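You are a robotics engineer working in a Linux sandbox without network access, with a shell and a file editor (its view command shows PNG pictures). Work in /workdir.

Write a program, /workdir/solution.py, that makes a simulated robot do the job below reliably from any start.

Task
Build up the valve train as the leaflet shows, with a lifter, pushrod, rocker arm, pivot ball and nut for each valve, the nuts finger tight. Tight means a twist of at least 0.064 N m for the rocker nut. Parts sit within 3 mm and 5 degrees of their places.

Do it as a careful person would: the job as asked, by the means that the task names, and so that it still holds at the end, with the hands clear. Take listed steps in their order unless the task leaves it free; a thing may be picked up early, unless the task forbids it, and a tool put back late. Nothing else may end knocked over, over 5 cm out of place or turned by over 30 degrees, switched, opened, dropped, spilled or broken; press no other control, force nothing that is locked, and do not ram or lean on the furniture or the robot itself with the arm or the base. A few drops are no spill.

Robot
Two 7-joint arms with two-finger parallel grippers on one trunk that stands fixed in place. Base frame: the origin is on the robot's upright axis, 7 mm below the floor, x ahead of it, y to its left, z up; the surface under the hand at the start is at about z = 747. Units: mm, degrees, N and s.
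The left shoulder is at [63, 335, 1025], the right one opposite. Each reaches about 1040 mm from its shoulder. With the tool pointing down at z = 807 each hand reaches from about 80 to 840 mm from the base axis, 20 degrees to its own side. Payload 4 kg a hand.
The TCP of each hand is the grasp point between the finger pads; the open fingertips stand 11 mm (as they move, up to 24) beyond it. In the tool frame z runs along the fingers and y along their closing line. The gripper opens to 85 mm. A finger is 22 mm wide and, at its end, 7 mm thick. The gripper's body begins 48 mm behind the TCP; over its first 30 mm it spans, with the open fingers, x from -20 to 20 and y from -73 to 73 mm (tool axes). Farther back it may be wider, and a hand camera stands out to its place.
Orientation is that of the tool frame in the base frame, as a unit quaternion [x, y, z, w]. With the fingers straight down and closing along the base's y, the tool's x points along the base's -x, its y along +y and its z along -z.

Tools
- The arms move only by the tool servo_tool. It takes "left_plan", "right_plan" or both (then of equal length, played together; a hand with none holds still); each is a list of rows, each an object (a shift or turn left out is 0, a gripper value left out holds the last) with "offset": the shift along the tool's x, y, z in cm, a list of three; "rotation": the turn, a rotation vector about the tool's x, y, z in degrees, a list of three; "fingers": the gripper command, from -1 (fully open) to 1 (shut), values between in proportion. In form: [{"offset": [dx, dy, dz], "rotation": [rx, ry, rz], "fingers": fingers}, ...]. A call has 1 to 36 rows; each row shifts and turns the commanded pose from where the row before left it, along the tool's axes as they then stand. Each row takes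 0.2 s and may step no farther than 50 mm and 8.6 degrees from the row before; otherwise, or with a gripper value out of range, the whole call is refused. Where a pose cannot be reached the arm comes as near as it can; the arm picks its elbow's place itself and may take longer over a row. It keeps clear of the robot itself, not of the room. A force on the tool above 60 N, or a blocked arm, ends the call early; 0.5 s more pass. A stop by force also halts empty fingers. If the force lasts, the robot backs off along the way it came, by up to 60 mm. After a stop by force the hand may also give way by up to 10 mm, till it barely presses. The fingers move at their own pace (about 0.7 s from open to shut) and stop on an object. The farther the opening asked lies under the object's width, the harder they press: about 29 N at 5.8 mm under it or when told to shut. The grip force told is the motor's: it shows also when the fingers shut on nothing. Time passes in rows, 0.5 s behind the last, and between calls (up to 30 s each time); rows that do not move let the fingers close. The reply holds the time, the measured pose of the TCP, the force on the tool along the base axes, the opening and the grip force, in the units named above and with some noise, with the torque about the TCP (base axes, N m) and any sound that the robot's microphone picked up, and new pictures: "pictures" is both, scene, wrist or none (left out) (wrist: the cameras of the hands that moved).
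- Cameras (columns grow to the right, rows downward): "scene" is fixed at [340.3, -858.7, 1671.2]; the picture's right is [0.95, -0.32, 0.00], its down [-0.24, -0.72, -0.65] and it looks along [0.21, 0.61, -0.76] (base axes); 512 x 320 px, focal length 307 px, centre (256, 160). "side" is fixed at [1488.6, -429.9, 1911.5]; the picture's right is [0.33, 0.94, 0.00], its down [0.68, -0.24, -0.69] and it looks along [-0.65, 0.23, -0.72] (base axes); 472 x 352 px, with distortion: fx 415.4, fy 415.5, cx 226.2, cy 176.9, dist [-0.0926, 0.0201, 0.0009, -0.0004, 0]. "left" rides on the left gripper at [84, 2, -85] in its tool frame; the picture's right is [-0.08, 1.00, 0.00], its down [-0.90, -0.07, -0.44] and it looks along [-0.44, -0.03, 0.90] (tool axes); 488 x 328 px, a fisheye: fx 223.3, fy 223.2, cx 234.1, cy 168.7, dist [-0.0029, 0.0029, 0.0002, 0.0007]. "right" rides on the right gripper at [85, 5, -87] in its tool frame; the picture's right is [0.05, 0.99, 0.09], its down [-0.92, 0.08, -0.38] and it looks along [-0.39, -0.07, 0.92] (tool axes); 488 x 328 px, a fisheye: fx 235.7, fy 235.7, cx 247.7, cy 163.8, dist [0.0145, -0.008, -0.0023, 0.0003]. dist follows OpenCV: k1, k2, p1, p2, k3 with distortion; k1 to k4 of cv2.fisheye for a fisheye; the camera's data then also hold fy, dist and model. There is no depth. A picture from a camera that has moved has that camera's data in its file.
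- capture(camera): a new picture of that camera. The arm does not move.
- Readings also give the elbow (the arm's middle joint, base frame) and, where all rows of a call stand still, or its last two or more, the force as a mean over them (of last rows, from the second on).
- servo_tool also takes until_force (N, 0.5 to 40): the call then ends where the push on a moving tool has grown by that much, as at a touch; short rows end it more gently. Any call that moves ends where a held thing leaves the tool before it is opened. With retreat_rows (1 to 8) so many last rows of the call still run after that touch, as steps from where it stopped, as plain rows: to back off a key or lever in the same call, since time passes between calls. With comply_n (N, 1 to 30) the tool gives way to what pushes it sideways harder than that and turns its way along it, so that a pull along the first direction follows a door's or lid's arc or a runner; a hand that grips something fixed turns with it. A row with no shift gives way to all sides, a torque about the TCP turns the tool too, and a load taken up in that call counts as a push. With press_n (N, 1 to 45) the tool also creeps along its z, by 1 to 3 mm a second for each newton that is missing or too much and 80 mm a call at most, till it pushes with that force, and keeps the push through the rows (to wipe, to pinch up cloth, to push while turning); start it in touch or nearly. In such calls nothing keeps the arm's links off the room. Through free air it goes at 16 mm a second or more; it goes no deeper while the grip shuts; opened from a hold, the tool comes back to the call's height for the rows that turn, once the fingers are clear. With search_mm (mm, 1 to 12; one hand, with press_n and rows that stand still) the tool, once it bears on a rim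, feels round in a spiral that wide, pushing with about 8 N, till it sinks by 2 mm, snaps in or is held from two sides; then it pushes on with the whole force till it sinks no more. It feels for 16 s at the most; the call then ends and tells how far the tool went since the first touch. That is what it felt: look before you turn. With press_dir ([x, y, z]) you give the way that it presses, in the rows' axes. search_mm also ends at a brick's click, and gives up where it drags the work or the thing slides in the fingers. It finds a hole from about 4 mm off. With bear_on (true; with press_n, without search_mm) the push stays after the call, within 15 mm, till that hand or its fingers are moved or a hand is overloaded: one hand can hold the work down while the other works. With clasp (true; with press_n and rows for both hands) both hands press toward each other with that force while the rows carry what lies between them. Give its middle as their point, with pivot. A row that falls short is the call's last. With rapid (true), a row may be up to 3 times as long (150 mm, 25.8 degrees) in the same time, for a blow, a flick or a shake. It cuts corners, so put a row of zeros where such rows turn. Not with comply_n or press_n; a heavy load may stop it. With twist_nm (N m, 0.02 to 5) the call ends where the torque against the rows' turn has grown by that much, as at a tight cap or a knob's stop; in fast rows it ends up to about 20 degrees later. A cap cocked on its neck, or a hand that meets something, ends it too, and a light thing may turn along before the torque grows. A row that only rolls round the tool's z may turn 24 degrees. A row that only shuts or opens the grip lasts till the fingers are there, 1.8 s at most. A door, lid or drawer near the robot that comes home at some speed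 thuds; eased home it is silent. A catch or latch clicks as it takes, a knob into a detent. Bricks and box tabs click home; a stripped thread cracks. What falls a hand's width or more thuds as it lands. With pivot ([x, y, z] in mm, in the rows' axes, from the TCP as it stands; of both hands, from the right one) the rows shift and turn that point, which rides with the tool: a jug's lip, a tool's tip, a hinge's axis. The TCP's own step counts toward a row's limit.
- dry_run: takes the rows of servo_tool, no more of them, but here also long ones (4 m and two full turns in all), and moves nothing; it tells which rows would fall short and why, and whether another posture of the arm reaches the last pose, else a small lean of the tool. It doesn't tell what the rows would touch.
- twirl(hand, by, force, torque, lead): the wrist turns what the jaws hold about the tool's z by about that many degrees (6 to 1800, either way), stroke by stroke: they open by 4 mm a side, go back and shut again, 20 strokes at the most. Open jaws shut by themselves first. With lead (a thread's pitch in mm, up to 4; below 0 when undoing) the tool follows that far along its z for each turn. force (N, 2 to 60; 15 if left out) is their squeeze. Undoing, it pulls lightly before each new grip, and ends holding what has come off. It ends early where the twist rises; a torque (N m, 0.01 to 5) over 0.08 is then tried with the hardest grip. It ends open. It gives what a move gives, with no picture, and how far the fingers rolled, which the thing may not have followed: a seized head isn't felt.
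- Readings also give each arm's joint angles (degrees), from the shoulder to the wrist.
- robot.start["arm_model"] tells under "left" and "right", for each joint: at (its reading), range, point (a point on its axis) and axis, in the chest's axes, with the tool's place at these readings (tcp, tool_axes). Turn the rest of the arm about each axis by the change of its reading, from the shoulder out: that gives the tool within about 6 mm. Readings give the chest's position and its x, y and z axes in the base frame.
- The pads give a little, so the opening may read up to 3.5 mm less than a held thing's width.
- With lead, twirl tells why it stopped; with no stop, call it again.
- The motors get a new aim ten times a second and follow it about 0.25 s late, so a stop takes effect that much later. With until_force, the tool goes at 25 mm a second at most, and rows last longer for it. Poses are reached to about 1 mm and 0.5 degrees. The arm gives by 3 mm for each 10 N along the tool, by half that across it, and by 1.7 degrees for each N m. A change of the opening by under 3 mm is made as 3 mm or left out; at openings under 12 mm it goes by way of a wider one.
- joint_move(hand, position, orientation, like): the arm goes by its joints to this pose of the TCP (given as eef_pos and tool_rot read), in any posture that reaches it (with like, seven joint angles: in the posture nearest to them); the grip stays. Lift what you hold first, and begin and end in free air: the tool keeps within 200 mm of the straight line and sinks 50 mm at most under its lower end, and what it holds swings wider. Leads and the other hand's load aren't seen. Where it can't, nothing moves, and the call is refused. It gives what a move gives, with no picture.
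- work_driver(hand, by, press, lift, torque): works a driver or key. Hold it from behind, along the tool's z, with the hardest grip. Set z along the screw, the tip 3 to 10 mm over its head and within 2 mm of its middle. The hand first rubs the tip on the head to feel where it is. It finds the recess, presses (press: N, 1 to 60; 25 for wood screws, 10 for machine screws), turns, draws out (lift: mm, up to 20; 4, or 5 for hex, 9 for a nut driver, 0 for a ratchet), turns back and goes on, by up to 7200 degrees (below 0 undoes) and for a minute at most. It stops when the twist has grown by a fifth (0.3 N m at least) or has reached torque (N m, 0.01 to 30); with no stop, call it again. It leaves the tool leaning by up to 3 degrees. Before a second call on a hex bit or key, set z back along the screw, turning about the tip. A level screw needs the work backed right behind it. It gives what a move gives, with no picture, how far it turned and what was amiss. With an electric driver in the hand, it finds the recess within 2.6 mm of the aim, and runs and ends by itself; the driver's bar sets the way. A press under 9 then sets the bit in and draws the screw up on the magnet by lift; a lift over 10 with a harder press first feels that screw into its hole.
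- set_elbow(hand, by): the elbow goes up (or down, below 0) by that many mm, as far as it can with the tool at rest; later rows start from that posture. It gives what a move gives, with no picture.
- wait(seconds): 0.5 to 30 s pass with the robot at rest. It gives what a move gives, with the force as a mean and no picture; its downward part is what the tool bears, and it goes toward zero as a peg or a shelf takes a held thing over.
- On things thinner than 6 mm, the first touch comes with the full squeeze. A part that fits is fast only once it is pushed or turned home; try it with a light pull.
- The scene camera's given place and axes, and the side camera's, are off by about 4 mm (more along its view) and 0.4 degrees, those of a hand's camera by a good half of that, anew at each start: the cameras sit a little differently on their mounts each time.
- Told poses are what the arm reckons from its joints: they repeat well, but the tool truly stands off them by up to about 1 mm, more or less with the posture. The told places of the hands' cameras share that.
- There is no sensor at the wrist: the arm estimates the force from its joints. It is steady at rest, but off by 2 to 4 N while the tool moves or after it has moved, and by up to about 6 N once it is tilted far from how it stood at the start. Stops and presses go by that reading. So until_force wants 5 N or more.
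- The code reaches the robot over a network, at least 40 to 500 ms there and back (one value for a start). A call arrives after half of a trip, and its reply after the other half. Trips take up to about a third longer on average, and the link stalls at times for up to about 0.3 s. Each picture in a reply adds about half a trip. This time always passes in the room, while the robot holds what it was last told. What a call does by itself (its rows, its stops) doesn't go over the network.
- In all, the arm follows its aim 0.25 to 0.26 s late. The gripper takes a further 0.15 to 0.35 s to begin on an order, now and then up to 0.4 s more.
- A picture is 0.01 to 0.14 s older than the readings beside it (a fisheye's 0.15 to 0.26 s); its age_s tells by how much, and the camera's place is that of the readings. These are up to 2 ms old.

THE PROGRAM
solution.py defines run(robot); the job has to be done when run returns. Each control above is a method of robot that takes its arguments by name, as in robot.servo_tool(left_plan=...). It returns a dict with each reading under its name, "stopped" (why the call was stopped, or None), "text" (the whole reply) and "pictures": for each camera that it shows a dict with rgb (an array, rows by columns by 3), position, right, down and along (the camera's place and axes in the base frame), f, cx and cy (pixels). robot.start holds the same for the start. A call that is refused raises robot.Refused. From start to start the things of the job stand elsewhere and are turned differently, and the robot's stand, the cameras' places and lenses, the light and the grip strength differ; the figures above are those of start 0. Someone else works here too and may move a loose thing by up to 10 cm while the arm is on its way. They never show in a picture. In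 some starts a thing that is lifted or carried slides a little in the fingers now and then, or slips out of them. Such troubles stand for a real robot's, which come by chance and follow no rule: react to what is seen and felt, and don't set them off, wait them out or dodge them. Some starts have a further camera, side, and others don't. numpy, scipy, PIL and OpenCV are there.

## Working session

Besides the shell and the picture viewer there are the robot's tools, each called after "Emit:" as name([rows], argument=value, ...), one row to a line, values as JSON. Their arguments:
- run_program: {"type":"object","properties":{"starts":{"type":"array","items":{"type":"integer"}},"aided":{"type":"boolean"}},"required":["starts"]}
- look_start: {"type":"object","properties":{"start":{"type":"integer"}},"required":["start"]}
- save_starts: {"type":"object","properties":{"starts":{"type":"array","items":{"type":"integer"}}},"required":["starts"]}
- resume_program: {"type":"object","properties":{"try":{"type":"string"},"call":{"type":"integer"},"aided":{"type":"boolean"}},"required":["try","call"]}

Start 0 reads:
time_s: 0.0
left_eef_pos: [344.4, 152.0, 1195.3]
left_tool_rot: [-0.001, 1.0, 0.001, -0.001]
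left_contact_force: [0.0, 0.0, 0.0]
left_moment: [0.0, 0.0, 0.0]
left_finger_gap: 85.1
left_grip_force: 0.0
left_joint angles: [31.4, 3.8, -0.5, 75.1, 0.1, 101.2, 148.0]
left_elbow: [86.0, 320.0, 1445.0]
right_eef_pos: [417.7, -192.7, 1116.6]
right_tool_rot: [0.0, 1.0, 0.0, 0.0]
right_contact_force: [0.0, 0.0, 0.0]
right_moment: [0.0, 0.0, 0.0]
right_finger_gap: 85.1
right_grip_force: 0.1
right_joint angles: [-22.4, 17.2, -59.5, 81.8, 14.8, 89.2, 143.9]
right_elbow: [167.2, -383.1, 1428.2]
chest position: [0.1, 0.0, 1024.7]
chest axes: [[1.0, 0.0003, 0.0], [-0.0003, 1.0, 0.0], [0.0, 0.0, 1.0]]
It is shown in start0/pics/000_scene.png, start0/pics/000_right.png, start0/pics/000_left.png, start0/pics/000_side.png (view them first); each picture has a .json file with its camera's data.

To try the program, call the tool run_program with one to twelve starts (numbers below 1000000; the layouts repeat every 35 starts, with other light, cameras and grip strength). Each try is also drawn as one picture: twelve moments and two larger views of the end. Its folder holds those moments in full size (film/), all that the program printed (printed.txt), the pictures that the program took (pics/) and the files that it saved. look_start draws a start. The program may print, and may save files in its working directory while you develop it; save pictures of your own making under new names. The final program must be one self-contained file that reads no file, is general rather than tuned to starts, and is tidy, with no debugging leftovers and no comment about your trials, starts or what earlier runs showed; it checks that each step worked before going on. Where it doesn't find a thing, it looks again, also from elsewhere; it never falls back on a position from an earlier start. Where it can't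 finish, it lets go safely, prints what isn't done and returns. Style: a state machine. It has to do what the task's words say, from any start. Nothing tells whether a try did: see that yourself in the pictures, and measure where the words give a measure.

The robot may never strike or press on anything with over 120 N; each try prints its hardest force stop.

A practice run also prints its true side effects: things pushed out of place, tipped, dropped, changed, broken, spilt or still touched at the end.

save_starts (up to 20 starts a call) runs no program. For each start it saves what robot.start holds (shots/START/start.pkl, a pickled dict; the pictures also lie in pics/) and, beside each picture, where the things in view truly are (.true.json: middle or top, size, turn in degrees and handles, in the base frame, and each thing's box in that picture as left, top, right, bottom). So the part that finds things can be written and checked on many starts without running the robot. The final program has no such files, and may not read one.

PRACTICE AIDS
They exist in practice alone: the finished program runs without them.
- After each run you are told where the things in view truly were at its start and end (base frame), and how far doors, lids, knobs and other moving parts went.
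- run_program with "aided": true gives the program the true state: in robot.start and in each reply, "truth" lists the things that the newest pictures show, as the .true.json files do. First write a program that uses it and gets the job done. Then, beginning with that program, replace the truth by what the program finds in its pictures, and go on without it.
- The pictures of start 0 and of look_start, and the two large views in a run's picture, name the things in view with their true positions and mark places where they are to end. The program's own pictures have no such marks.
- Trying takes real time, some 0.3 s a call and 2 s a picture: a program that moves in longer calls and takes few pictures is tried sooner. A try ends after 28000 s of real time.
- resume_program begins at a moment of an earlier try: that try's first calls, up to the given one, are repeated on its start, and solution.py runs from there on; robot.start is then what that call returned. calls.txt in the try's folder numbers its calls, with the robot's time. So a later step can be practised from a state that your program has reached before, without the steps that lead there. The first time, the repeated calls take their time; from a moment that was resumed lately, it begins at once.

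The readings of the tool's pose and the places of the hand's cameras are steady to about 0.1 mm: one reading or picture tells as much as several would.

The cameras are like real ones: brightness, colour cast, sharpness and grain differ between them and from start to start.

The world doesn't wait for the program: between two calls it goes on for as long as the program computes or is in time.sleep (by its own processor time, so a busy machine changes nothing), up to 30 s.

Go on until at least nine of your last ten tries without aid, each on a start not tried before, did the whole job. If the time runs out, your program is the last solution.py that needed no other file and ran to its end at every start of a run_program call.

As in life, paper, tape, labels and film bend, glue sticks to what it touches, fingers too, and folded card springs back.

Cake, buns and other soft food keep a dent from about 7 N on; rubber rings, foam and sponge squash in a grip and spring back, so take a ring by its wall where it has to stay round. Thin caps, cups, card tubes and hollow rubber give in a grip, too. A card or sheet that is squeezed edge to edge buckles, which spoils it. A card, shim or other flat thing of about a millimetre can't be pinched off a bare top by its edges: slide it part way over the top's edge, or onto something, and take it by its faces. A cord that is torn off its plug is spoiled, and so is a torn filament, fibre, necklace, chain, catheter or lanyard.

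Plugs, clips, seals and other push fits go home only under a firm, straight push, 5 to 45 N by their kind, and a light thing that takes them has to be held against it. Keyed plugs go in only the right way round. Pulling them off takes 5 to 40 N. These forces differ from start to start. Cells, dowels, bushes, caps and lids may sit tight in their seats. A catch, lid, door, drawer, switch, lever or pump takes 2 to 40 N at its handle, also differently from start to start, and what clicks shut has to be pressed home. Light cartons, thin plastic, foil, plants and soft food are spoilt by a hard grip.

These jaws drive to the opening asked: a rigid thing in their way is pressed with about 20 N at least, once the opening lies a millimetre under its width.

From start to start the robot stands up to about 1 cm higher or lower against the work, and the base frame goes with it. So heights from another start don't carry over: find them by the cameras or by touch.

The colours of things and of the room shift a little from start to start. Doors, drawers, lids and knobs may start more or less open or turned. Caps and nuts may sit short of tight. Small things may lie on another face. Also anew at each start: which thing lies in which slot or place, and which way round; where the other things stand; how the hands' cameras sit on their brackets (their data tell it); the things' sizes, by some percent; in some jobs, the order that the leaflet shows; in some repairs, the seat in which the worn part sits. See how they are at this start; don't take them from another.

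```bash
cd /workdir; ls -laR . | head -50; for f in start0/pics/*.json; do echo $f; cat $f; echo; done
```

```text
.:
total 16
drwxr-xr-x  4 agent agent 4096 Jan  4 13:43 .
drwxr-xr-x 22 root  root  4096 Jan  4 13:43 ..
drwxr-xr-x  2 agent agent 4096 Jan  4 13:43 pics
drwxr-xr-x  3 agent agent 4096 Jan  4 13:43 start0

./pics:
total 8
drwxr-xr-x 2 agent agent 4096 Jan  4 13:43 .
drwxr-xr-x 4 agent agent 4096 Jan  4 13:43 ..

./start0:
total 12
drwxr-xr-x 3 agent agent 4096 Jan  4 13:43 .
drwxr-xr-x 4 agent agent 4096 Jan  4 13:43 ..
drwxr-xr-x 2 agent agent 4096 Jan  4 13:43 pics

./start0/pics:
total 1064
drwxr-xr-x 2 agent agent   4096 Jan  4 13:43 .
drwxr-xr-x 3 agent agent   4096 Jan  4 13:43 ..
-rw-r--r-- 1 agent agent    271 Jan  1  1970 000_left.json
-rw-r--r-- 1 agent agent 253248 Jan  1  1970 000_left.png
-rw-r--r-- 1 agent agent    274 Jan  1  1970 000_right.json
-rw-r--r-- 1 agent agent 257314 Jan  1  1970 000_right.png
-rw-r--r-- 1 agent agent    196 Jan  1  1970 000_scene.json
-rw-r--r-- 1 agent agent 278071 Jan  1  1970 000_scene.png
-rw-r--r-- 1 agent agent    276 Jan  1  1970 000_side.json
-rw-r--r-- 1 agent agent 273101 Jan  1  1970 000_side.png
start0/pics/000_left.json
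{"position": [260.4, 155.4, 1281.1], "right": [0.0808, 0.9967, 0.0036], "down": [0.897, -0.0742, 0.4358], "along": [0.4346, -0.032, -0.9001], "f": 223.3, "cx": 234.1, "cy": 168.7, "fy": 223.2, "dist": [-0.0029, 0.0029, 0.0002, 0.0007], "model": "fisheye", "age_s": 0.184}
start0/pics/000_right.json
{"position": [332.4, -187.9, 1203.3], "right": [-0.0426, 0.9951, -0.089], "down": [0.9217, 0.0736, 0.3809], "along": [0.3856, -0.0658, -0.9204], "f": 235.7, "cx": 247.7, "cy": 163.8, "fy": 235.7, "dist": [0.0145, -0.008, -0.0023, 0.0003], "model": "fisheye", "age_s": 0.207}
start0/pics/000_scene.json
{"position": [340.3, -858.7, 1671.2], "right": [0.9483, -0.3174, 0.0], "down": [-0.2418, -0.7223, -0.648], "along": [0.2057, 0.6144, -0.7617], "f": 307.4, "cx": 256.0, "cy": 160.0, "age_s": 0.102}
start0/pics/000_side.json
{"position": [1488.6, -429.9, 1911.5], "right": [0.3333, 0.9428, 0.0], "down": [0.6813, -0.2408, -0.6913], "along": [-0.6518, 0.2304, -0.7226], "f": 415.4, "cx": 226.2, "cy": 176.9, "fy": 415.5, "dist": [-0.0926, 0.0201, 0.0009, -0.0004, 0], "model": "radial", "age_s": 0.113}
```

View /workdir/start0/pics/000_scene.png

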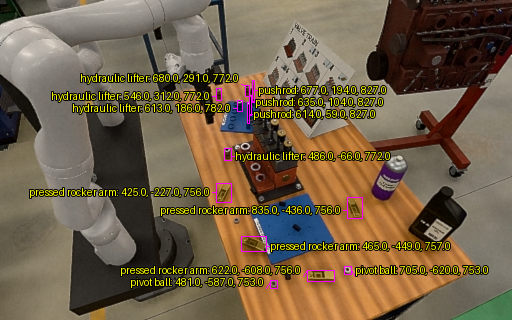

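View /workdir/start0/pics/000_right.png

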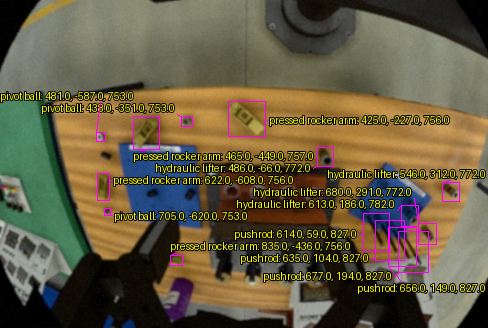

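View /workdir/start0/pics/000_left.png

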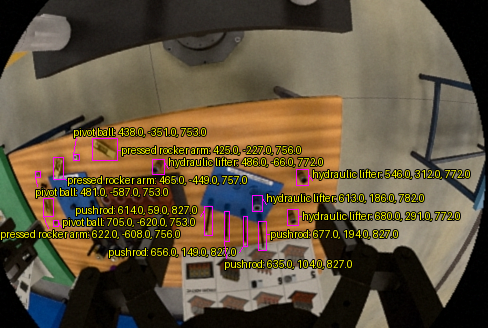

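View /workdir/start0/pics/000_side.png

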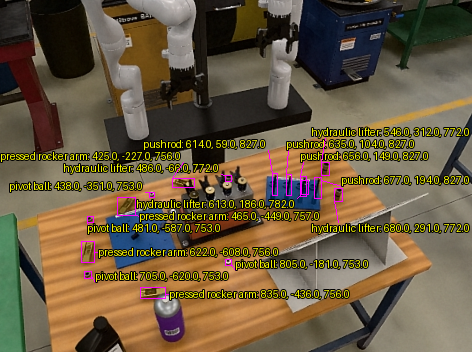

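Emit:
save_starts(starts=[0,1,2,3,4,5,6,7,8,9,10,11,12,13,14,15,16,17,18,19])

```text
shots/0: start.pkl, pics/000_scene.true.json, pics/000_right.true.json, pics/000_left.true.json, pics/000_side.true.json
shots/1: start.pkl, pics/000_scene.true.json, pics/000_right.true.json, pics/000_left.true.json, pics/000_side.true.json
shots/2: start.pkl, pics/000_scene.true.json, pics/000_right.true.json, pics/000_left.true.json, pics/000_side.true.json
shots/3: start.pkl, pics/000_scene.true.json, pics/000_right.true.json, pics/000_left.true.json, pics/000_side.true.json
shots/4: start.pkl, pics/000_scene.true.json, pics/000_right.true.json, pics/000_left.true.json, pics/000_side.true.json
shots/5: start.pkl, pics/000_scene.true.json, pics/000_right.true.json, pics/000_left.true.json, pics/000_side.true.json
shots/6: start.pkl, pics/000_scene.true.json, pics/000_right.true.json, pics/000_left.true.json, pics/000_side.true.json
shots/7: start.pkl, pics/000_scene.true.json, pics/000_right.true.json, pics/000_left.true.json, pics/000_side.true.json
shots/8: start.pkl, pics/000_scene.true.json, pics/000_right.true.json, pics/000_left.true.json, pics/000_side.true.json
shots/9: start.pkl, pics/000_scene.true.json, pics/000_right.true.json, pics/000_left.true.json, pics/000_side.true.json
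shots/10: start.pkl, pics/000_scene.true.json, pics/000_right.true.json, pics/000_left.true.json, pics/000_side.true.json
shots/11: start.pkl, pics/000_scene.true.json, pics/000_right.true.json, pics/000_left.true.json, pics/000_side.true.json
shots/12: start.pkl, pics/000_scene.true.json, pics/000_right.true.json, pics/000_left.true.json, pics/000_side.true.json
shots/13: start.pkl, pics/000_scene.true.json, pics/000_right.true.json, pics/000_left.true.json, pics/000_side.true.json
shots/14: start.pkl, pics/000_scene.true.json, pics/000_right.true.json, pics/000_left.true.json, pics/000_side.true.json
shots/15: start.pkl, pics/000_scene.true.json, pics/000_right.true.json, pics/000_left.true.json, pics/000_side.true.json
shots/16: start.pkl, pics/000_scene.true.json, pics/000_right.true.json, pics/000_left.true.json, pics/000_side.true.json
shots/17: start.pkl, pics/000_scene.true.json, pics/000_right.true.json, pics/000_left.true.json, pics/000_side.true.json
shots/18: start.pkl, pics/000_scene.true.json, pics/000_right.true.json, pics/000_left.true.json, pics/000_side.true.json
shots/19: start.pkl, pics/000_scene.true.json, pics/000_right.true.json, pics/000_left.true.json, pics/000_side.true.json
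```

Emit:
look_start(start=1)

```text
time_s: 0.0
left_eef_pos: [357.3, 118.1, 1185.0]
left_tool_rot: [0.0, 1.0, 0.0, 0.0]
left_contact_force: [0.0, 0.0, 0.0]
left_moment: [0.0, 0.0, 0.0]
left_finger_gap: 85.1
left_grip_force: 0.1
left_joint angles: [28.4, 7.8, -8.4, 72.7, 1.2, 99.6, 143.5]
left_elbow: [111.9, 307.9, 1442.0]
right_eef_pos: [344.3, -152.0, 1180.8]
right_tool_rot: [0.0, 1.0, 0.0, 0.0]
right_contact_force: [0.0, 0.0, 0.0]
right_moment: [0.0, 0.0, 0.0]
right_finger_gap: 85.1
right_grip_force: 0.1
right_joint angles: [31.2, 3.3, -0.7, 78.3, 0.1, 98.3, 148.1]
right_elbow: [84.1, -321.9, 1445.1]
chest position: [-0.1, 0.2, 1024.8]
chest axes: [[1.0, 0.0, 0.0], [0.0, 1.0, 0.0], [0.0, 0.0, 1.0]]
pictures: runs/002_start1/pics/000_scene.png, runs/002_start1/pics/000_right.png, runs/002_start1/pics/000_left.png, runs/002_start1/pics/000_side.png
```

```bash
cd /workdir; ls -la shots/0 shots/0/pics; cat shots/0/pics/000_scene.true.json; echo; cat shots/0/pics/000_side.true.json; python3 -c "
import pickle
d=pickle.load(open('shots/0/start.pkl','rb'))
for k,v in d.items():
    if k!='pictures': print(k,v)
    else:
        for c,p in v.items(): print(c,{a:(b if a!='rgb' else b.shape) for a,b in p.items()})
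"; nproc; free -g; python3 -V; pip list 2>/dev/null
```

```text
shots/0:
total 1924
drwxr-xr-x  3 agent agent    4096 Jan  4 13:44 .
drwxr-xr-x 22 agent agent    4096 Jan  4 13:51 ..
drwxr-xr-x  2 agent agent    4096 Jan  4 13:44 pics
-rw-r--r--  1 agent agent 1955688 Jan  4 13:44 start.pkl

shots/0/pics:
total 1052
drwxr-xr-x 2 agent agent   4096 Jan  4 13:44 .
drwxr-xr-x 3 agent agent   4096 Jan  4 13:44 ..
-rw-r--r-- 1 agent agent    271 Jan  1  1970 000_left.json
-rw-r--r-- 1 agent agent 246053 Jan  1  1970 000_left.png
-rw-r--r-- 1 agent agent   2716 Jan  1  1970 000_left.true.json
-rw-r--r-- 1 agent agent    274 Jan  1  1970 000_right.json
-rw-r--r-- 1 agent agent 248493 Jan  1  1970 000_right.png
-rw-r--r-- 1 agent agent   2754 Jan  1  1970 000_right.true.json
-rw-r--r-- 1 agent agent    196 Jan  1  1970 000_scene.json
-rw-r--r-- 1 agent agent 272084 Jan  1  1970 000_scene.png
-rw-r--r-- 1 agent agent   2693 Jan  1  1970 000_scene.true.json
-rw-r--r-- 1 agent agent    276 Jan  1  1970 000_side.json
-rw-r--r-- 1 agent agent 260529 Jan  1  1970 000_side.png
-rw-r--r-- 1 agent agent   2779 Jan  1  1970 000_side.true.json
{"time_s": 0.0, "things": [{"name": "hydraulic lifter", "centre": [613.0, 186.0, 782.0], "size": [21.0, 21.0, 50.0], "yaw": -143.0, "tilt": 0, "foot_top_z": [757.0, 807.0], "box": [237, 100, 242, 111]}, {"name": "pushrod", "centre": [677.0, 194.0, 827.0], "size": [8.0, 8.0, 139.0], "yaw": -115.0, "tilt": 1, "foot_top_z": [757.0, 896.0], "box": [252, 80, 254, 101]}, {"name": "pressed rocker arm", "centre": [465.0, -449.0, 757.0], "size": [26.0, 77.0, 18.0], "yaw": -131.0, "tilt": 3, "foot_top_z": [746.0, 767.0], "box": [241, 236, 266, 251]}, {"name": "pivot ball", "centre": [438.0, -351.0, 753.0], "size": [19.0, 19.0, 11.0], "yaw": 163.0, "tilt": 0,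 "foot_top_z": [747.0, 758.0]}, {"name": "hydraulic lifter", "centre": [486.0, -66.0, 772.0], "size": [21.0, 21.0, 50.0], "yaw": -49.0, "tilt": 0, "foot_top_z": [747.0, 797.0], "box": [224, 148, 231, 160]}, {"name": "pushrod", "centre": [656.0, 149.0, 827.0], "size": [8.0, 8.0, 139.0], "yaw": -115.0, "tilt": 1, "foot_top_z": [757.0, 896.0]}, {"name": "pressed rocker arm", "centre": [425.0, -227.0, 756.0], "size": [26.0, 77.0, 18.0], "yaw": -39.0, "tilt": 0, "foot_top_z": [747.0, 765.0], "box": [216, 183, 231, 202]}, {"name": "pivot ball", "centre": [481.0, -587.0, 753.0], "size": [19.0, 19.0, 11.0], "yaw": -159.0, "tilt": 0, "foot_top_z": [747.0, 758.0], "box": [270, 280, 277, 288]}, {"name": "hydraulic lifter", "centre": [680.0, 291.0, 772.0], "size": [21.0, 21.0, 50.0], "yaw": 44.0, "tilt": 0, "foot_top_z": [747.0, 797.0], "box": [245, 85, 249, 96]}, {"name": "pushrod", "centre": [635.0, 104.0, 827.0], "size": [8.0, 8.0, 139.0], "yaw": -115.0, "tilt": 1, "foot_top_z": [757.0, 896.0], "box": [249, 95, 251, 115]}, {"name": "pressed rocker arm", "centre": [622.0, -608.0, 756.0], "size": [26.0, 77.0, 18.0], "yaw": -109.0, "tilt": 0, "foot_top_z": [747.0, 765.0], "box": [307, 270, 334, 281]}, {"name": "pivot ball", "centre": [705.0, -620.0, 753.0], "size": [19.0, 19.0, 11.0], "yaw": 98.0, "tilt": 0, "foot_top_z": [747.0, 758.0], "box": [344, 266, 351, 274]}, {"name": "hydraulic lifter", "centre": [546.0, 312.0, 772.0], "size": [21.0, 21.0, 50.0], "yaw": -84.0, "tilt": 0, "foot_top_z": [747.0, 797.0], "box": [216, 88, 221, 100]}, {"name": "pushrod", "centre": [614.0, 59.0, 827.0], "size": [8.0, 8.0, 139.0], "yaw": -115.0, "tilt": 1, "foot_top_z": [757.0, 896.0], "box": [247, 102, 249, 123]}, {"name": "pressed rocker arm", "centre": [835.0, -436.0, 756.0], "size": [26.0, 77.0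, 18.0], "yaw": -11.0, "tilt": 0, "foot_top_z": [747.0, 765.0], "box": [347, 197, 362, 218]}, {"name": "pivot ball", "centre": [805.0, -181.0, 753.0], "size": [19.0, 19.0, 11.0], "yaw": -176.0, "tilt": 0, "foot_top_z": [747.0, 758.0]}]}
{"time_s": 0.0, "things": [{"name": "hydraulic lifter", "centre": [613.0, 186.0, 782.0], "size": [21.0, 21.0, 50.0], "yaw": -143.0, "tilt": 0, "foot_top_z": [757.0, 807.0], "box": [301, 180, 308, 194]}, {"name": "pushrod", "centre": [677.0, 194.0, 827.0], "size": [8.0, 8.0, 139.0], "yaw": -115.0, "tilt": 1, "foot_top_z": [757.0, 896.0], "box": [314, 177, 321, 198]}, {"name": "pressed rocker arm", "centre": [465.0, -449.0, 757.0], "size": [26.0, 77.0, 18.0], "yaw": -131.0, "tilt": 3, "foot_top_z": [746.0, 767.0], "box": [117, 197, 135, 215]}, {"name": "pivot ball", "centre": [438.0, -351.0, 753.0], "size": [19.0, 19.0, 11.0], "yaw": 163.0, "tilt": 0, "foot_top_z": [747.0, 758.0], "box": [149, 192, 154, 197]}, {"name": "hydraulic lifter", "centre": [486.0, -66.0, 772.0], "size": [21.0, 21.0, 50.0], "yaw": -49.0, "tilt": 0, "foot_top_z": [747.0, 797.0], "box": [225, 175, 231, 181]}, {"name": "pushrod", "centre": [656.0, 149.0, 827.0], "size": [8.0, 8.0, 139.0], "yaw": -115.0, "tilt": 1, "foot_top_z": [757.0, 896.0], "box": [300, 176, 306, 196]}, {"name": "pressed rocker arm", "centre": [425.0, -227.0, 756.0], "size": [26.0, 77.0, 18.0], "yaw": -39.0, "tilt": 0, "foot_top_z": [747.0, 765.0], "box": [172, 178, 194, 187]}, {"name": "pivot ball", "centre": [481.0, -587.0, 753.0], "size": [19.0, 19.0, 11.0], "yaw": -159.0, "tilt": 0, "foot_top_z": [747.0, 758.0], "box": [87, 216, 93, 222]}, {"name": "hydraulic lifter", "centre": [680.0, 291.0, 772.0], "size": [21.0, 21.0, 50.0], "yaw": 44.0, "tilt": 0, "foot_top_z": [747.0, 797.0], "box": [334, 188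, 342, 201]}, {"name": "pushrod", "centre": [635.0, 104.0, 827.0], "size": [8.0, 8.0, 139.0], "yaw": -115.0, "tilt": 1, "foot_top_z": [757.0, 896.0], "box": [286, 174, 291, 195]}, {"name": "pressed rocker arm", "centre": [622.0, -608.0, 756.0], "size": [26.0, 77.0, 18.0], "yaw": -109.0, "tilt": 0, "foot_top_z": [747.0, 765.0], "box": [81, 241, 94, 262]}, {"name": "pivot ball", "centre": [705.0, -620.0, 753.0], "size": [19.0, 19.0, 11.0], "yaw": 98.0, "tilt": 0, "foot_top_z": [747.0, 758.0], "box": [84, 271, 91, 278]}, {"name": "hydraulic lifter", "centre": [546.0, 312.0, 772.0], "size": [21.0, 21.0, 50.0], "yaw": -84.0, "tilt": 0, "foot_top_z": [747.0, 797.0], "box": [321, 162, 329, 175]}, {"name": "pushrod", "centre": [614.0, 59.0, 827.0], "size": [8.0, 8.0, 139.0], "yaw": -115.0, "tilt": 1, "foot_top_z": [757.0, 896.0], "box": [272, 173, 277, 195]}, {"name": "pressed rocker arm", "centre": [835.0, -436.0, 756.0], "size": [26.0, 77.0, 18.0], "yaw": -11.0, "tilt": 0, "foot_top_z": [747.0, 765.0], "box": [140, 287, 165, 298]}, {"name": "pivot ball", "centre": [805.0, -181.0, 753.0], "size": [19.0, 19.0, 11.0], "yaw": -176.0, "tilt": 0, "foot_top_z": [747.0, 758.0], "box": [225, 259, 231, 265]}]}stopped None
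text time_s: 0.0
left_eef_pos: [344.4, 152.0, 1195.3]
left_tool_rot: [-0.001, 1.0, 0.001, -0.001]
left_contact_force: [0.0, 0.0, 0.0]
left_moment: [0.0, 0.0, 0.0]
left_finger_gap: 85.1
left_grip_force: 0.0
left_joint angles: [31.4, 3.8, -0.5, 75.1, 0.1, 101.2, 148.0]
left_elbow: [86.0, 320.0, 1445.0]
right_eef_pos: [417.7, -192.7, 1116.6]
right_tool_rot: [0.0, 1.0, 0.0, 0.0]
right_contact_force: [0.0, 0.0, 0.0]
right_moment: [0.0, 0.0, 0.0]
right_finger_gap: 85.1
right_grip_force: 0.1
right_joint angles: [-22.4, 17.2, -59.5, 81.8, 14.8, 89.2, 143.9]
right_elbow: [167.2, -383.1, 1428.2]
chest position: [0.1, 0.0, 1024.7]
chest axes: [[1.0, 0.0003, 0.0], [-0.0003, 1.0, 0.0], [0.0, 0.0, 1.0]]
time_s 0.0
left_eef_pos [344.4, 152.0, 1195.3]
left_tool_rot [-0.001, 1.0, 0.001, -0.001]
left_contact_force [0.0, 0.0, 0.0]
left_moment [0.0, 0.0, 0.0]
left_finger_gap 85.1
left_grip_force 0.0
left_joint angles [31.4, 3.8, -0.5, 75.1, 0.1, 101.2, 148.0]
left_elbow [86.0, 320.0, 1445.0]
right_eef_pos [417.7, -192.7, 1116.6]
right_tool_rot [0.0, 1.0, 0.0, 0.0]
right_contact_force [0.0, 0.0, 0.0]
right_moment [0.0, 0.0, 0.0]
right_finger_gap 85.1
right_grip_force 0.1
right_joint angles [-22.4, 17.2, -59.5, 81.8, 14.8, 89.2, 143.9]
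right_elbow [167.2, -383.1, 1428.2]
chest position [0.1, 0.0, 1024.7]
chest axes [[1.0, 0.0003, 0.0], [-0.0003, 1.0, 0.0], [0.0, 0.0, 1.0]]
scene {'position': array([ 340.3, -858.7, 1671.2]), 'right': array([ 0.9483, -0.3174,  0.    ]), 'down': array([-0.2418, -0.7223, -0.648 ]), 'along': array([ 0.2057,  0.6144, -0.7617]), 'f': 307.4, 'cx': 256.0, 'cy': 160.0, 'age_s': 0.102, 'rgb': (320, 512, 3)}
right {'position': array([ 332.4, -187.9, 1203.3]), 'right': array([-0.0426,  0.9951, -0.089 ]), 'down': array([0.9217, 0.0736, 0.3809]), 'along': array([ 0.3856, -0.0658, -0.9204]), 'f': 235.7, 'cx': 247.7, 'cy': 163.8, 'fy': 235.7, 'dist': array([ 0.0145, -0.008 , -0.0023,  0.0003]), 'model': 'fisheye', 'age_s': 0.207, 'rgb': (328, 488, 3)}
left {'position': array([ 260.4,  155.4, 1281.1]), 'right': array([0.0808, 0.9967, 0.0036]), 'down': array([ 0.897 , -0.0742,  0.4358]), 'along': array([ 0.4346, -0.032 , -0.9001]), 'f': 223.3, 'cx': 234.1, 'cy': 168.7, 'fy': 223.2, 'dist': array([-0.0029,  0.0029,  0.0002,  0.0007]), 'model': 'fisheye', 'age_s': 0.184, 'rgb': (328, 488, 3)}
side {'position': array([1488.6, -429.9, 1911.5]), 'right': array([0.3333, 0.9428, 0.    ]), 'down': array([ 0.6813, -0.2408, -0.6913]), 'along': array([-0.6518,  0.2304, -0.7226]), 'f': 415.4, 'cx': 226.2, 'cy': 176.9, 'fy': 415.5, 'dist': array([-0.0926,  0.0201,  0.0009, -0.0004,  0.    ]), 'model': 'radial', 'age_s': 0.113, 'rgb': (352, 472, 3)}
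arm_model {'left': {'at': [31.39, 3.8, -0.54, 75.15, 0.06, 101.15, 148.01], 'range': [[-175.0, 175.0], [-126.0, 126.0], [-175.0, 175.0], [2.0, 145.0], [-175.0, 175.0], [-117.0, 117.0], [-175.0, 175.0]], 'point': [[60.0, 330.0, -128.4], [62.8, 334.6, 0.0], [78.0, 332.8, 209.9], [86.6, 320.1, 419.8], [256.8, 206.5, 459.8], [345.0, 151.4, 480.1], [344.7, 151.5, 312.6]], 'axis': [[0.0, 0.0, -1.0], [0.5209, 0.8536, 0.0], [0.0566, -0.0345, 0.9978], [0.5288, 0.8487, -0.0006], [0.8331, -0.5189, 0.1916], [0.5286, 0.8489, 0.0005], [-0.0013, 0.0014, -1.0]], 'slides': [False, False, False, False, False, False, False], 'tcp': [344.5, 151.7, 170.6], 'tool_axes': [[-1.0, -0.0014, 0.0013], [-0.0014, 1.0, 0.0014], [-0.0013, 0.0014, -1.0]]}, 'right': {'at': [-22.39, 17.24, -59.47, 81.81, 14.82, 89.23, 143.88], 'range': [[-175.0, 175.0], [-126.0, 126.0], [-175.0, 175.0], [2.0, 145.0], [-175.0, 175.0], [-117.0, 117.0], [-175.0, 175.0]], 'point': [[60.0, -330.0, -128.4], [58.0, -335.0, 0.0], [113.2, -364.6, 200.9], [167.2, -383.4, 403.5], [332.0, -255.5, 402.4], [417.4, -193.0, 401.1], [417.4, -192.9, 233.6]], 'axis': [[0.0, 0.0, 1.0], [0.3809, 0.9246, 0.0], [-0.274, 0.1129, -0.9551], [-0.5672, 0.783, 0.2553], [-0.8078, -0.5893, 0.0129], [-0.5894, 0.8079, -0.0005], [-0.0006, 0.0001, 1.0]], 'slides': [False, False, False, False, False, False, False], 'tcp': [417.5, -192.9, 91.6], 'tool_axes': [[-1.0, 0.0001, -0.0006], [0.0001, 1.0, -0.0001], [0.0006, -0.0001, -1.0]]}}
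2
               total        used        free      shared  buff/cache   available
Mem:               3           0           3           0           0           3
Swap:              0           0           0
Python 3.13.15
```

View /workdir/runs/002_start1/pics/000_scene.png

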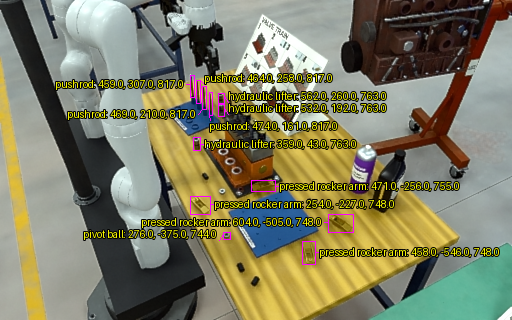

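```bash
cd /workdir; mkdir -p v; cat > up.py <<'E'
import sys,cv2
# up.py in out scale [x0 y0 x1 y1]
im=cv2.imread(sys.argv[1]); s=float(sys.argv[3])
if len(sys.argv)>4:
    x0,y0,x1,y1=map(int,sys.argv[4:8]); im=im[y0:y1,x0:x1]
cv2.imwrite(sys.argv[2],cv2.resize(im,None,fx=s,fy=s,interpolation=cv2.INTER_CUBIC))
E
python3 up.py shots/0/pics/000_scene.png v/a.png 4 170 10 480 320; python3 up.py shots/0/pics/000_right.png v/b.png 3;  python3 up.py shots/0/pics/000_left.png v/c.png 3; python3 -c "
import cv2,numpy,scipy,PIL;print(cv2.__version__,numpy.__version__,scipy.__version__,PIL.__version__)
import importlib
for m in ['torch','sklearn','skimage','numba','matplotlib','jax','tensorflow','mujoco']:
    print(m, importlib.util.find_spec(m))
"; which gcc g++ cc clang
```

```text
4.12.0 2.3.5 1.16.1 12.3.0
torch None
sklearn None
skimage None
numba None
matplotlib None
jax None
tensorflow None
which: no g++ in (/usr/local/sbin:/usr/local/bin:/usr/sbin:/usr/bin:/sbin:/bin)
which: no cc in (/usr/local/sbin:/usr/local/bin:/usr/sbin:/usr/bin:/sbin:/bin)
which: no clang in (/usr/local/sbin:/usr/local/bin:/usr/sbin:/usr/bin:/sbin:/bin)
```

View /workdir/v/a.png

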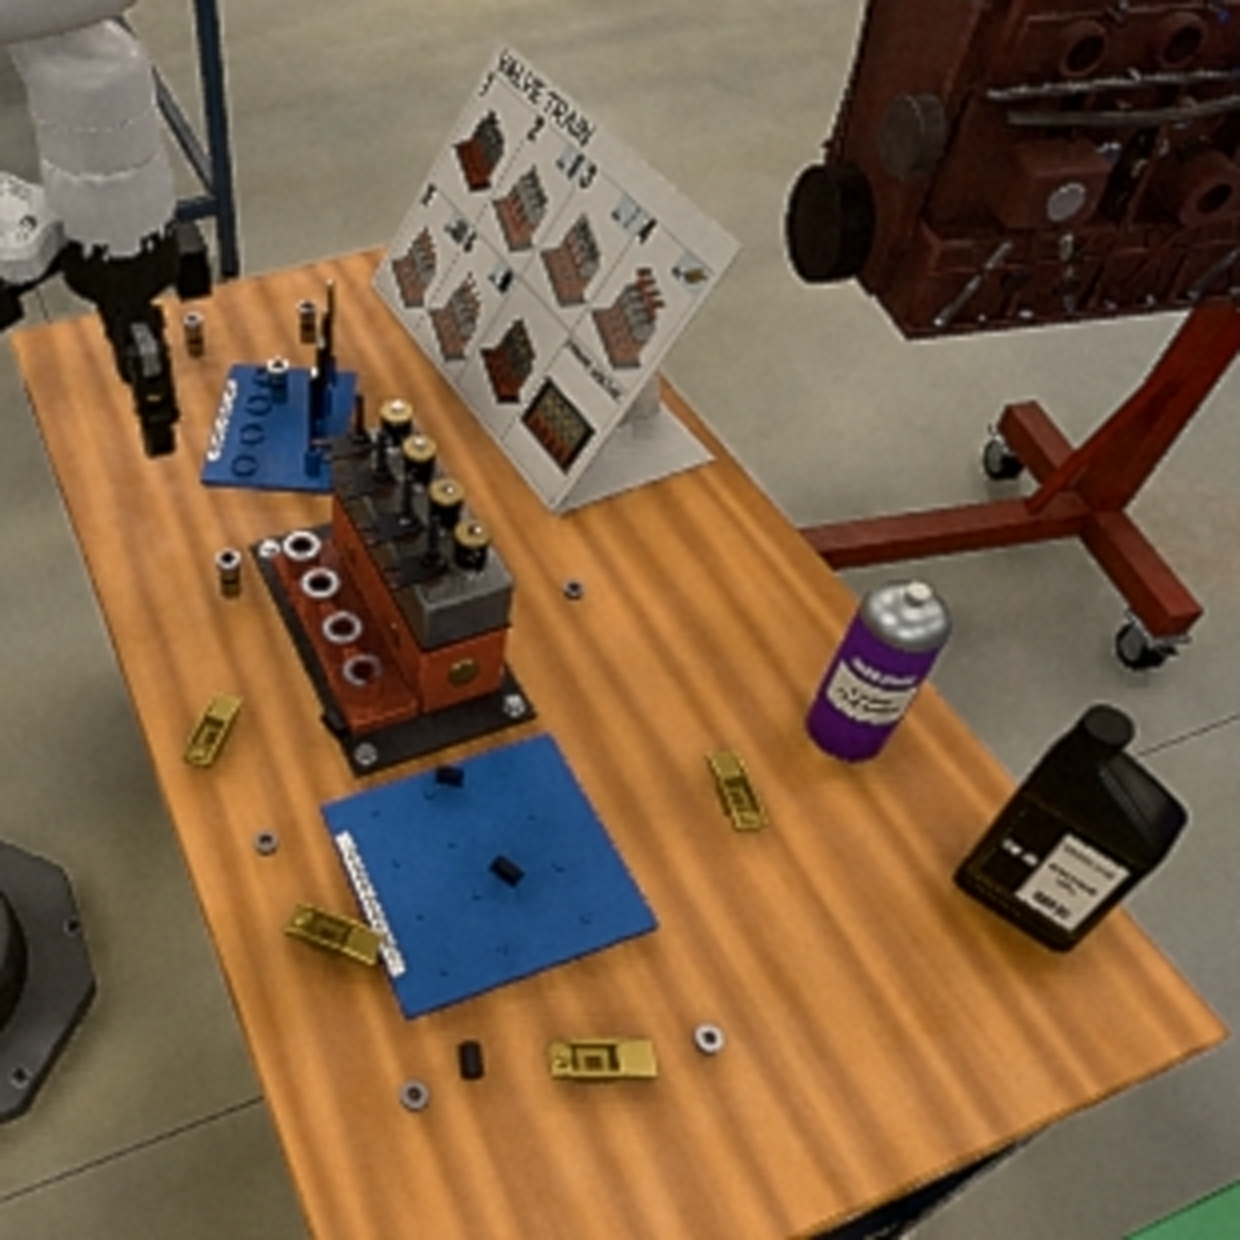

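View /workdir/v/b.png

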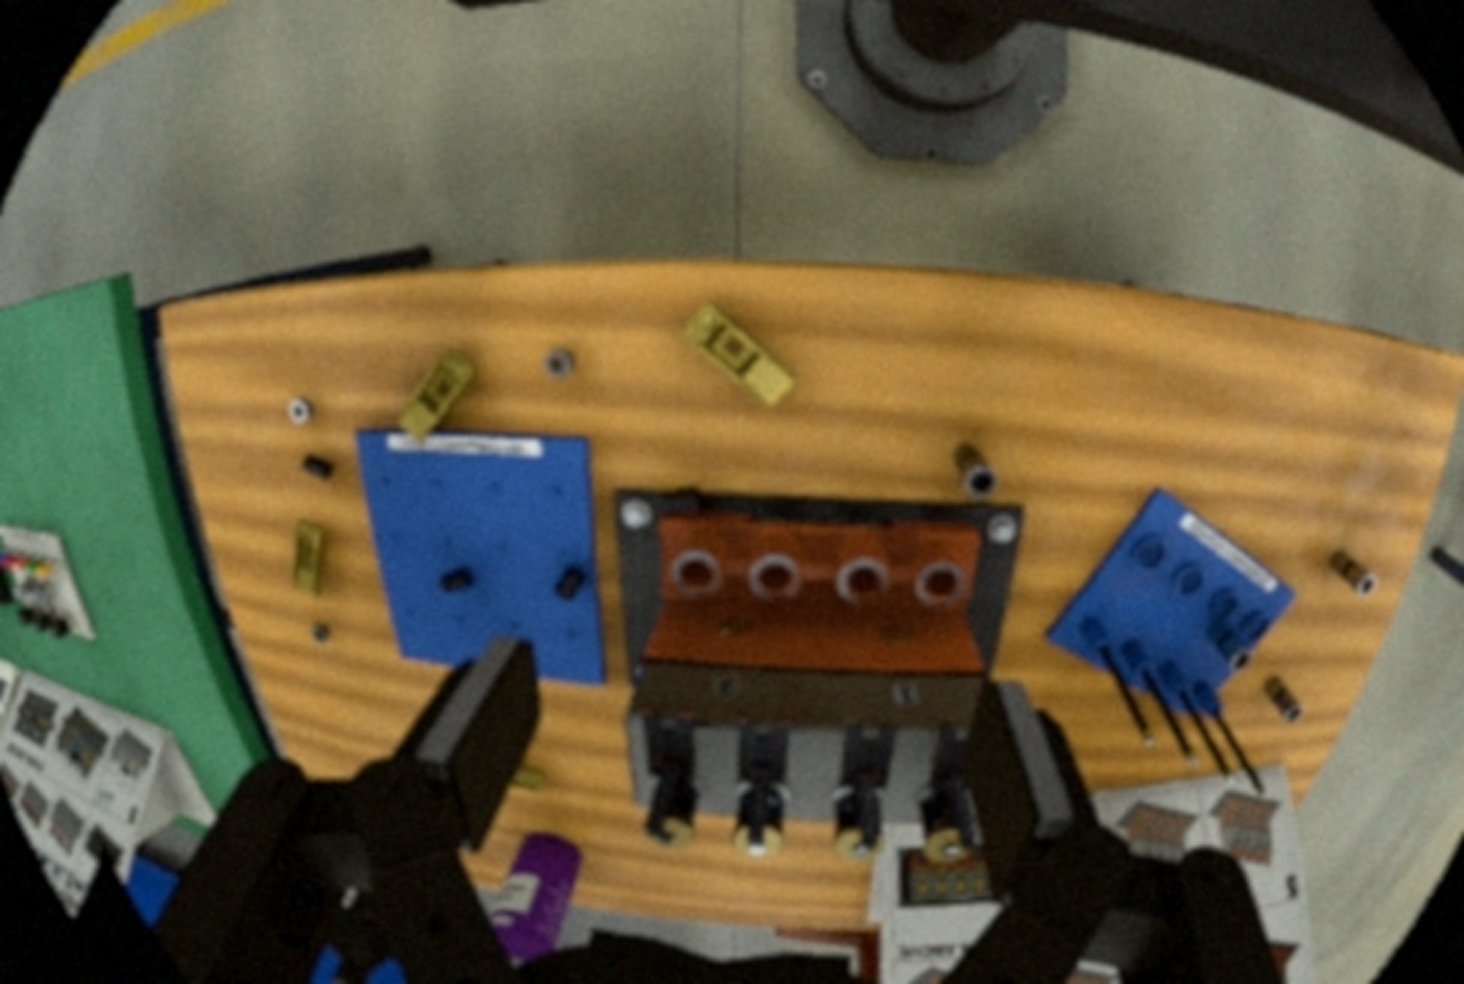

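View /workdir/v/c.png

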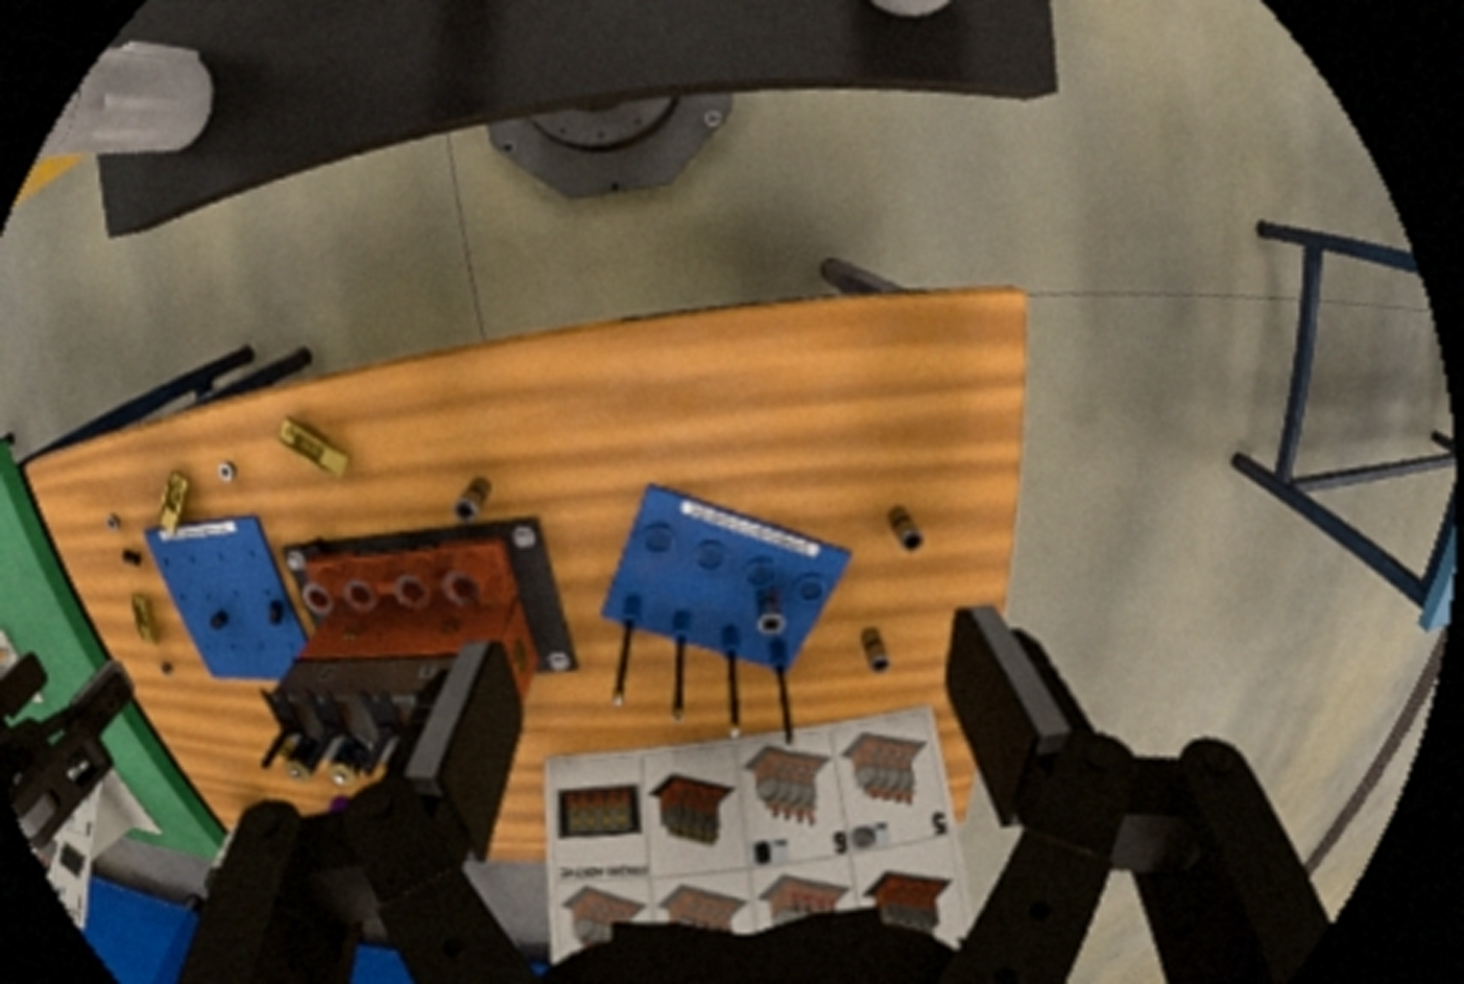

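Emit:
save_starts(starts=[20,21,22,23,24,25,26,27,28,29,30,31,32,33,34,35])

```text
shots/20: start.pkl, pics/000_scene.true.json, pics/000_right.true.json, pics/000_left.true.json, pics/000_side.true.json
shots/21: start.pkl, pics/000_scene.true.json, pics/000_right.true.json, pics/000_left.true.json, pics/000_side.true.json
shots/22: start.pkl, pics/000_scene.true.json, pics/000_right.true.json, pics/000_left.true.json, pics/000_side.true.json
shots/23: start.pkl, pics/000_scene.true.json, pics/000_right.true.json, pics/000_left.true.json, pics/000_side.true.json
shots/24: start.pkl, pics/000_scene.true.json, pics/000_right.true.json, pics/000_left.true.json, pics/000_side.true.json
shots/25: start.pkl, pics/000_scene.true.json, pics/000_right.true.json, pics/000_left.true.json, pics/000_side.true.json
shots/26: start.pkl, pics/000_scene.true.json, pics/000_right.true.json, pics/000_left.true.json, pics/000_side.true.json
shots/27: start.pkl, pics/000_scene.true.json, pics/000_right.true.json, pics/000_left.true.json, pics/000_side.true.json
shots/28: start.pkl, pics/000_scene.true.json, pics/000_right.true.json, pics/000_left.true.json, pics/000_side.true.json
shots/29: start.pkl, pics/000_scene.true.json, pics/000_right.true.json, pics/000_left.true.json, pics/000_side.true.json
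shots/30: start.pkl, pics/000_scene.true.json, pics/000_right.true.json, pics/000_left.true.json, pics/000_side.true.json
shots/31: start.pkl, pics/000_scene.true.json, pics/000_right.true.json, pics/000_left.true.json, pics/000_side.true.json
shots/32: start.pkl, pics/000_scene.true.json, pics/000_right.true.json, pics/000_left.true.json, pics/000_side.true.json
shots/33: start.pkl, pics/000_scene.true.json, pics/000_right.true.json, pics/000_left.true.json, pics/000_side.true.json
shots/34: start.pkl, pics/000_scene.true.json, pics/000_right.true.json, pics/000_left.true.json, pics/000_side.true.json
shots/35: start.pkl, pics/000_scene.true.json, pics/000_right.true.json, pics/000_left.true.json, pics/000_side.true.json
```

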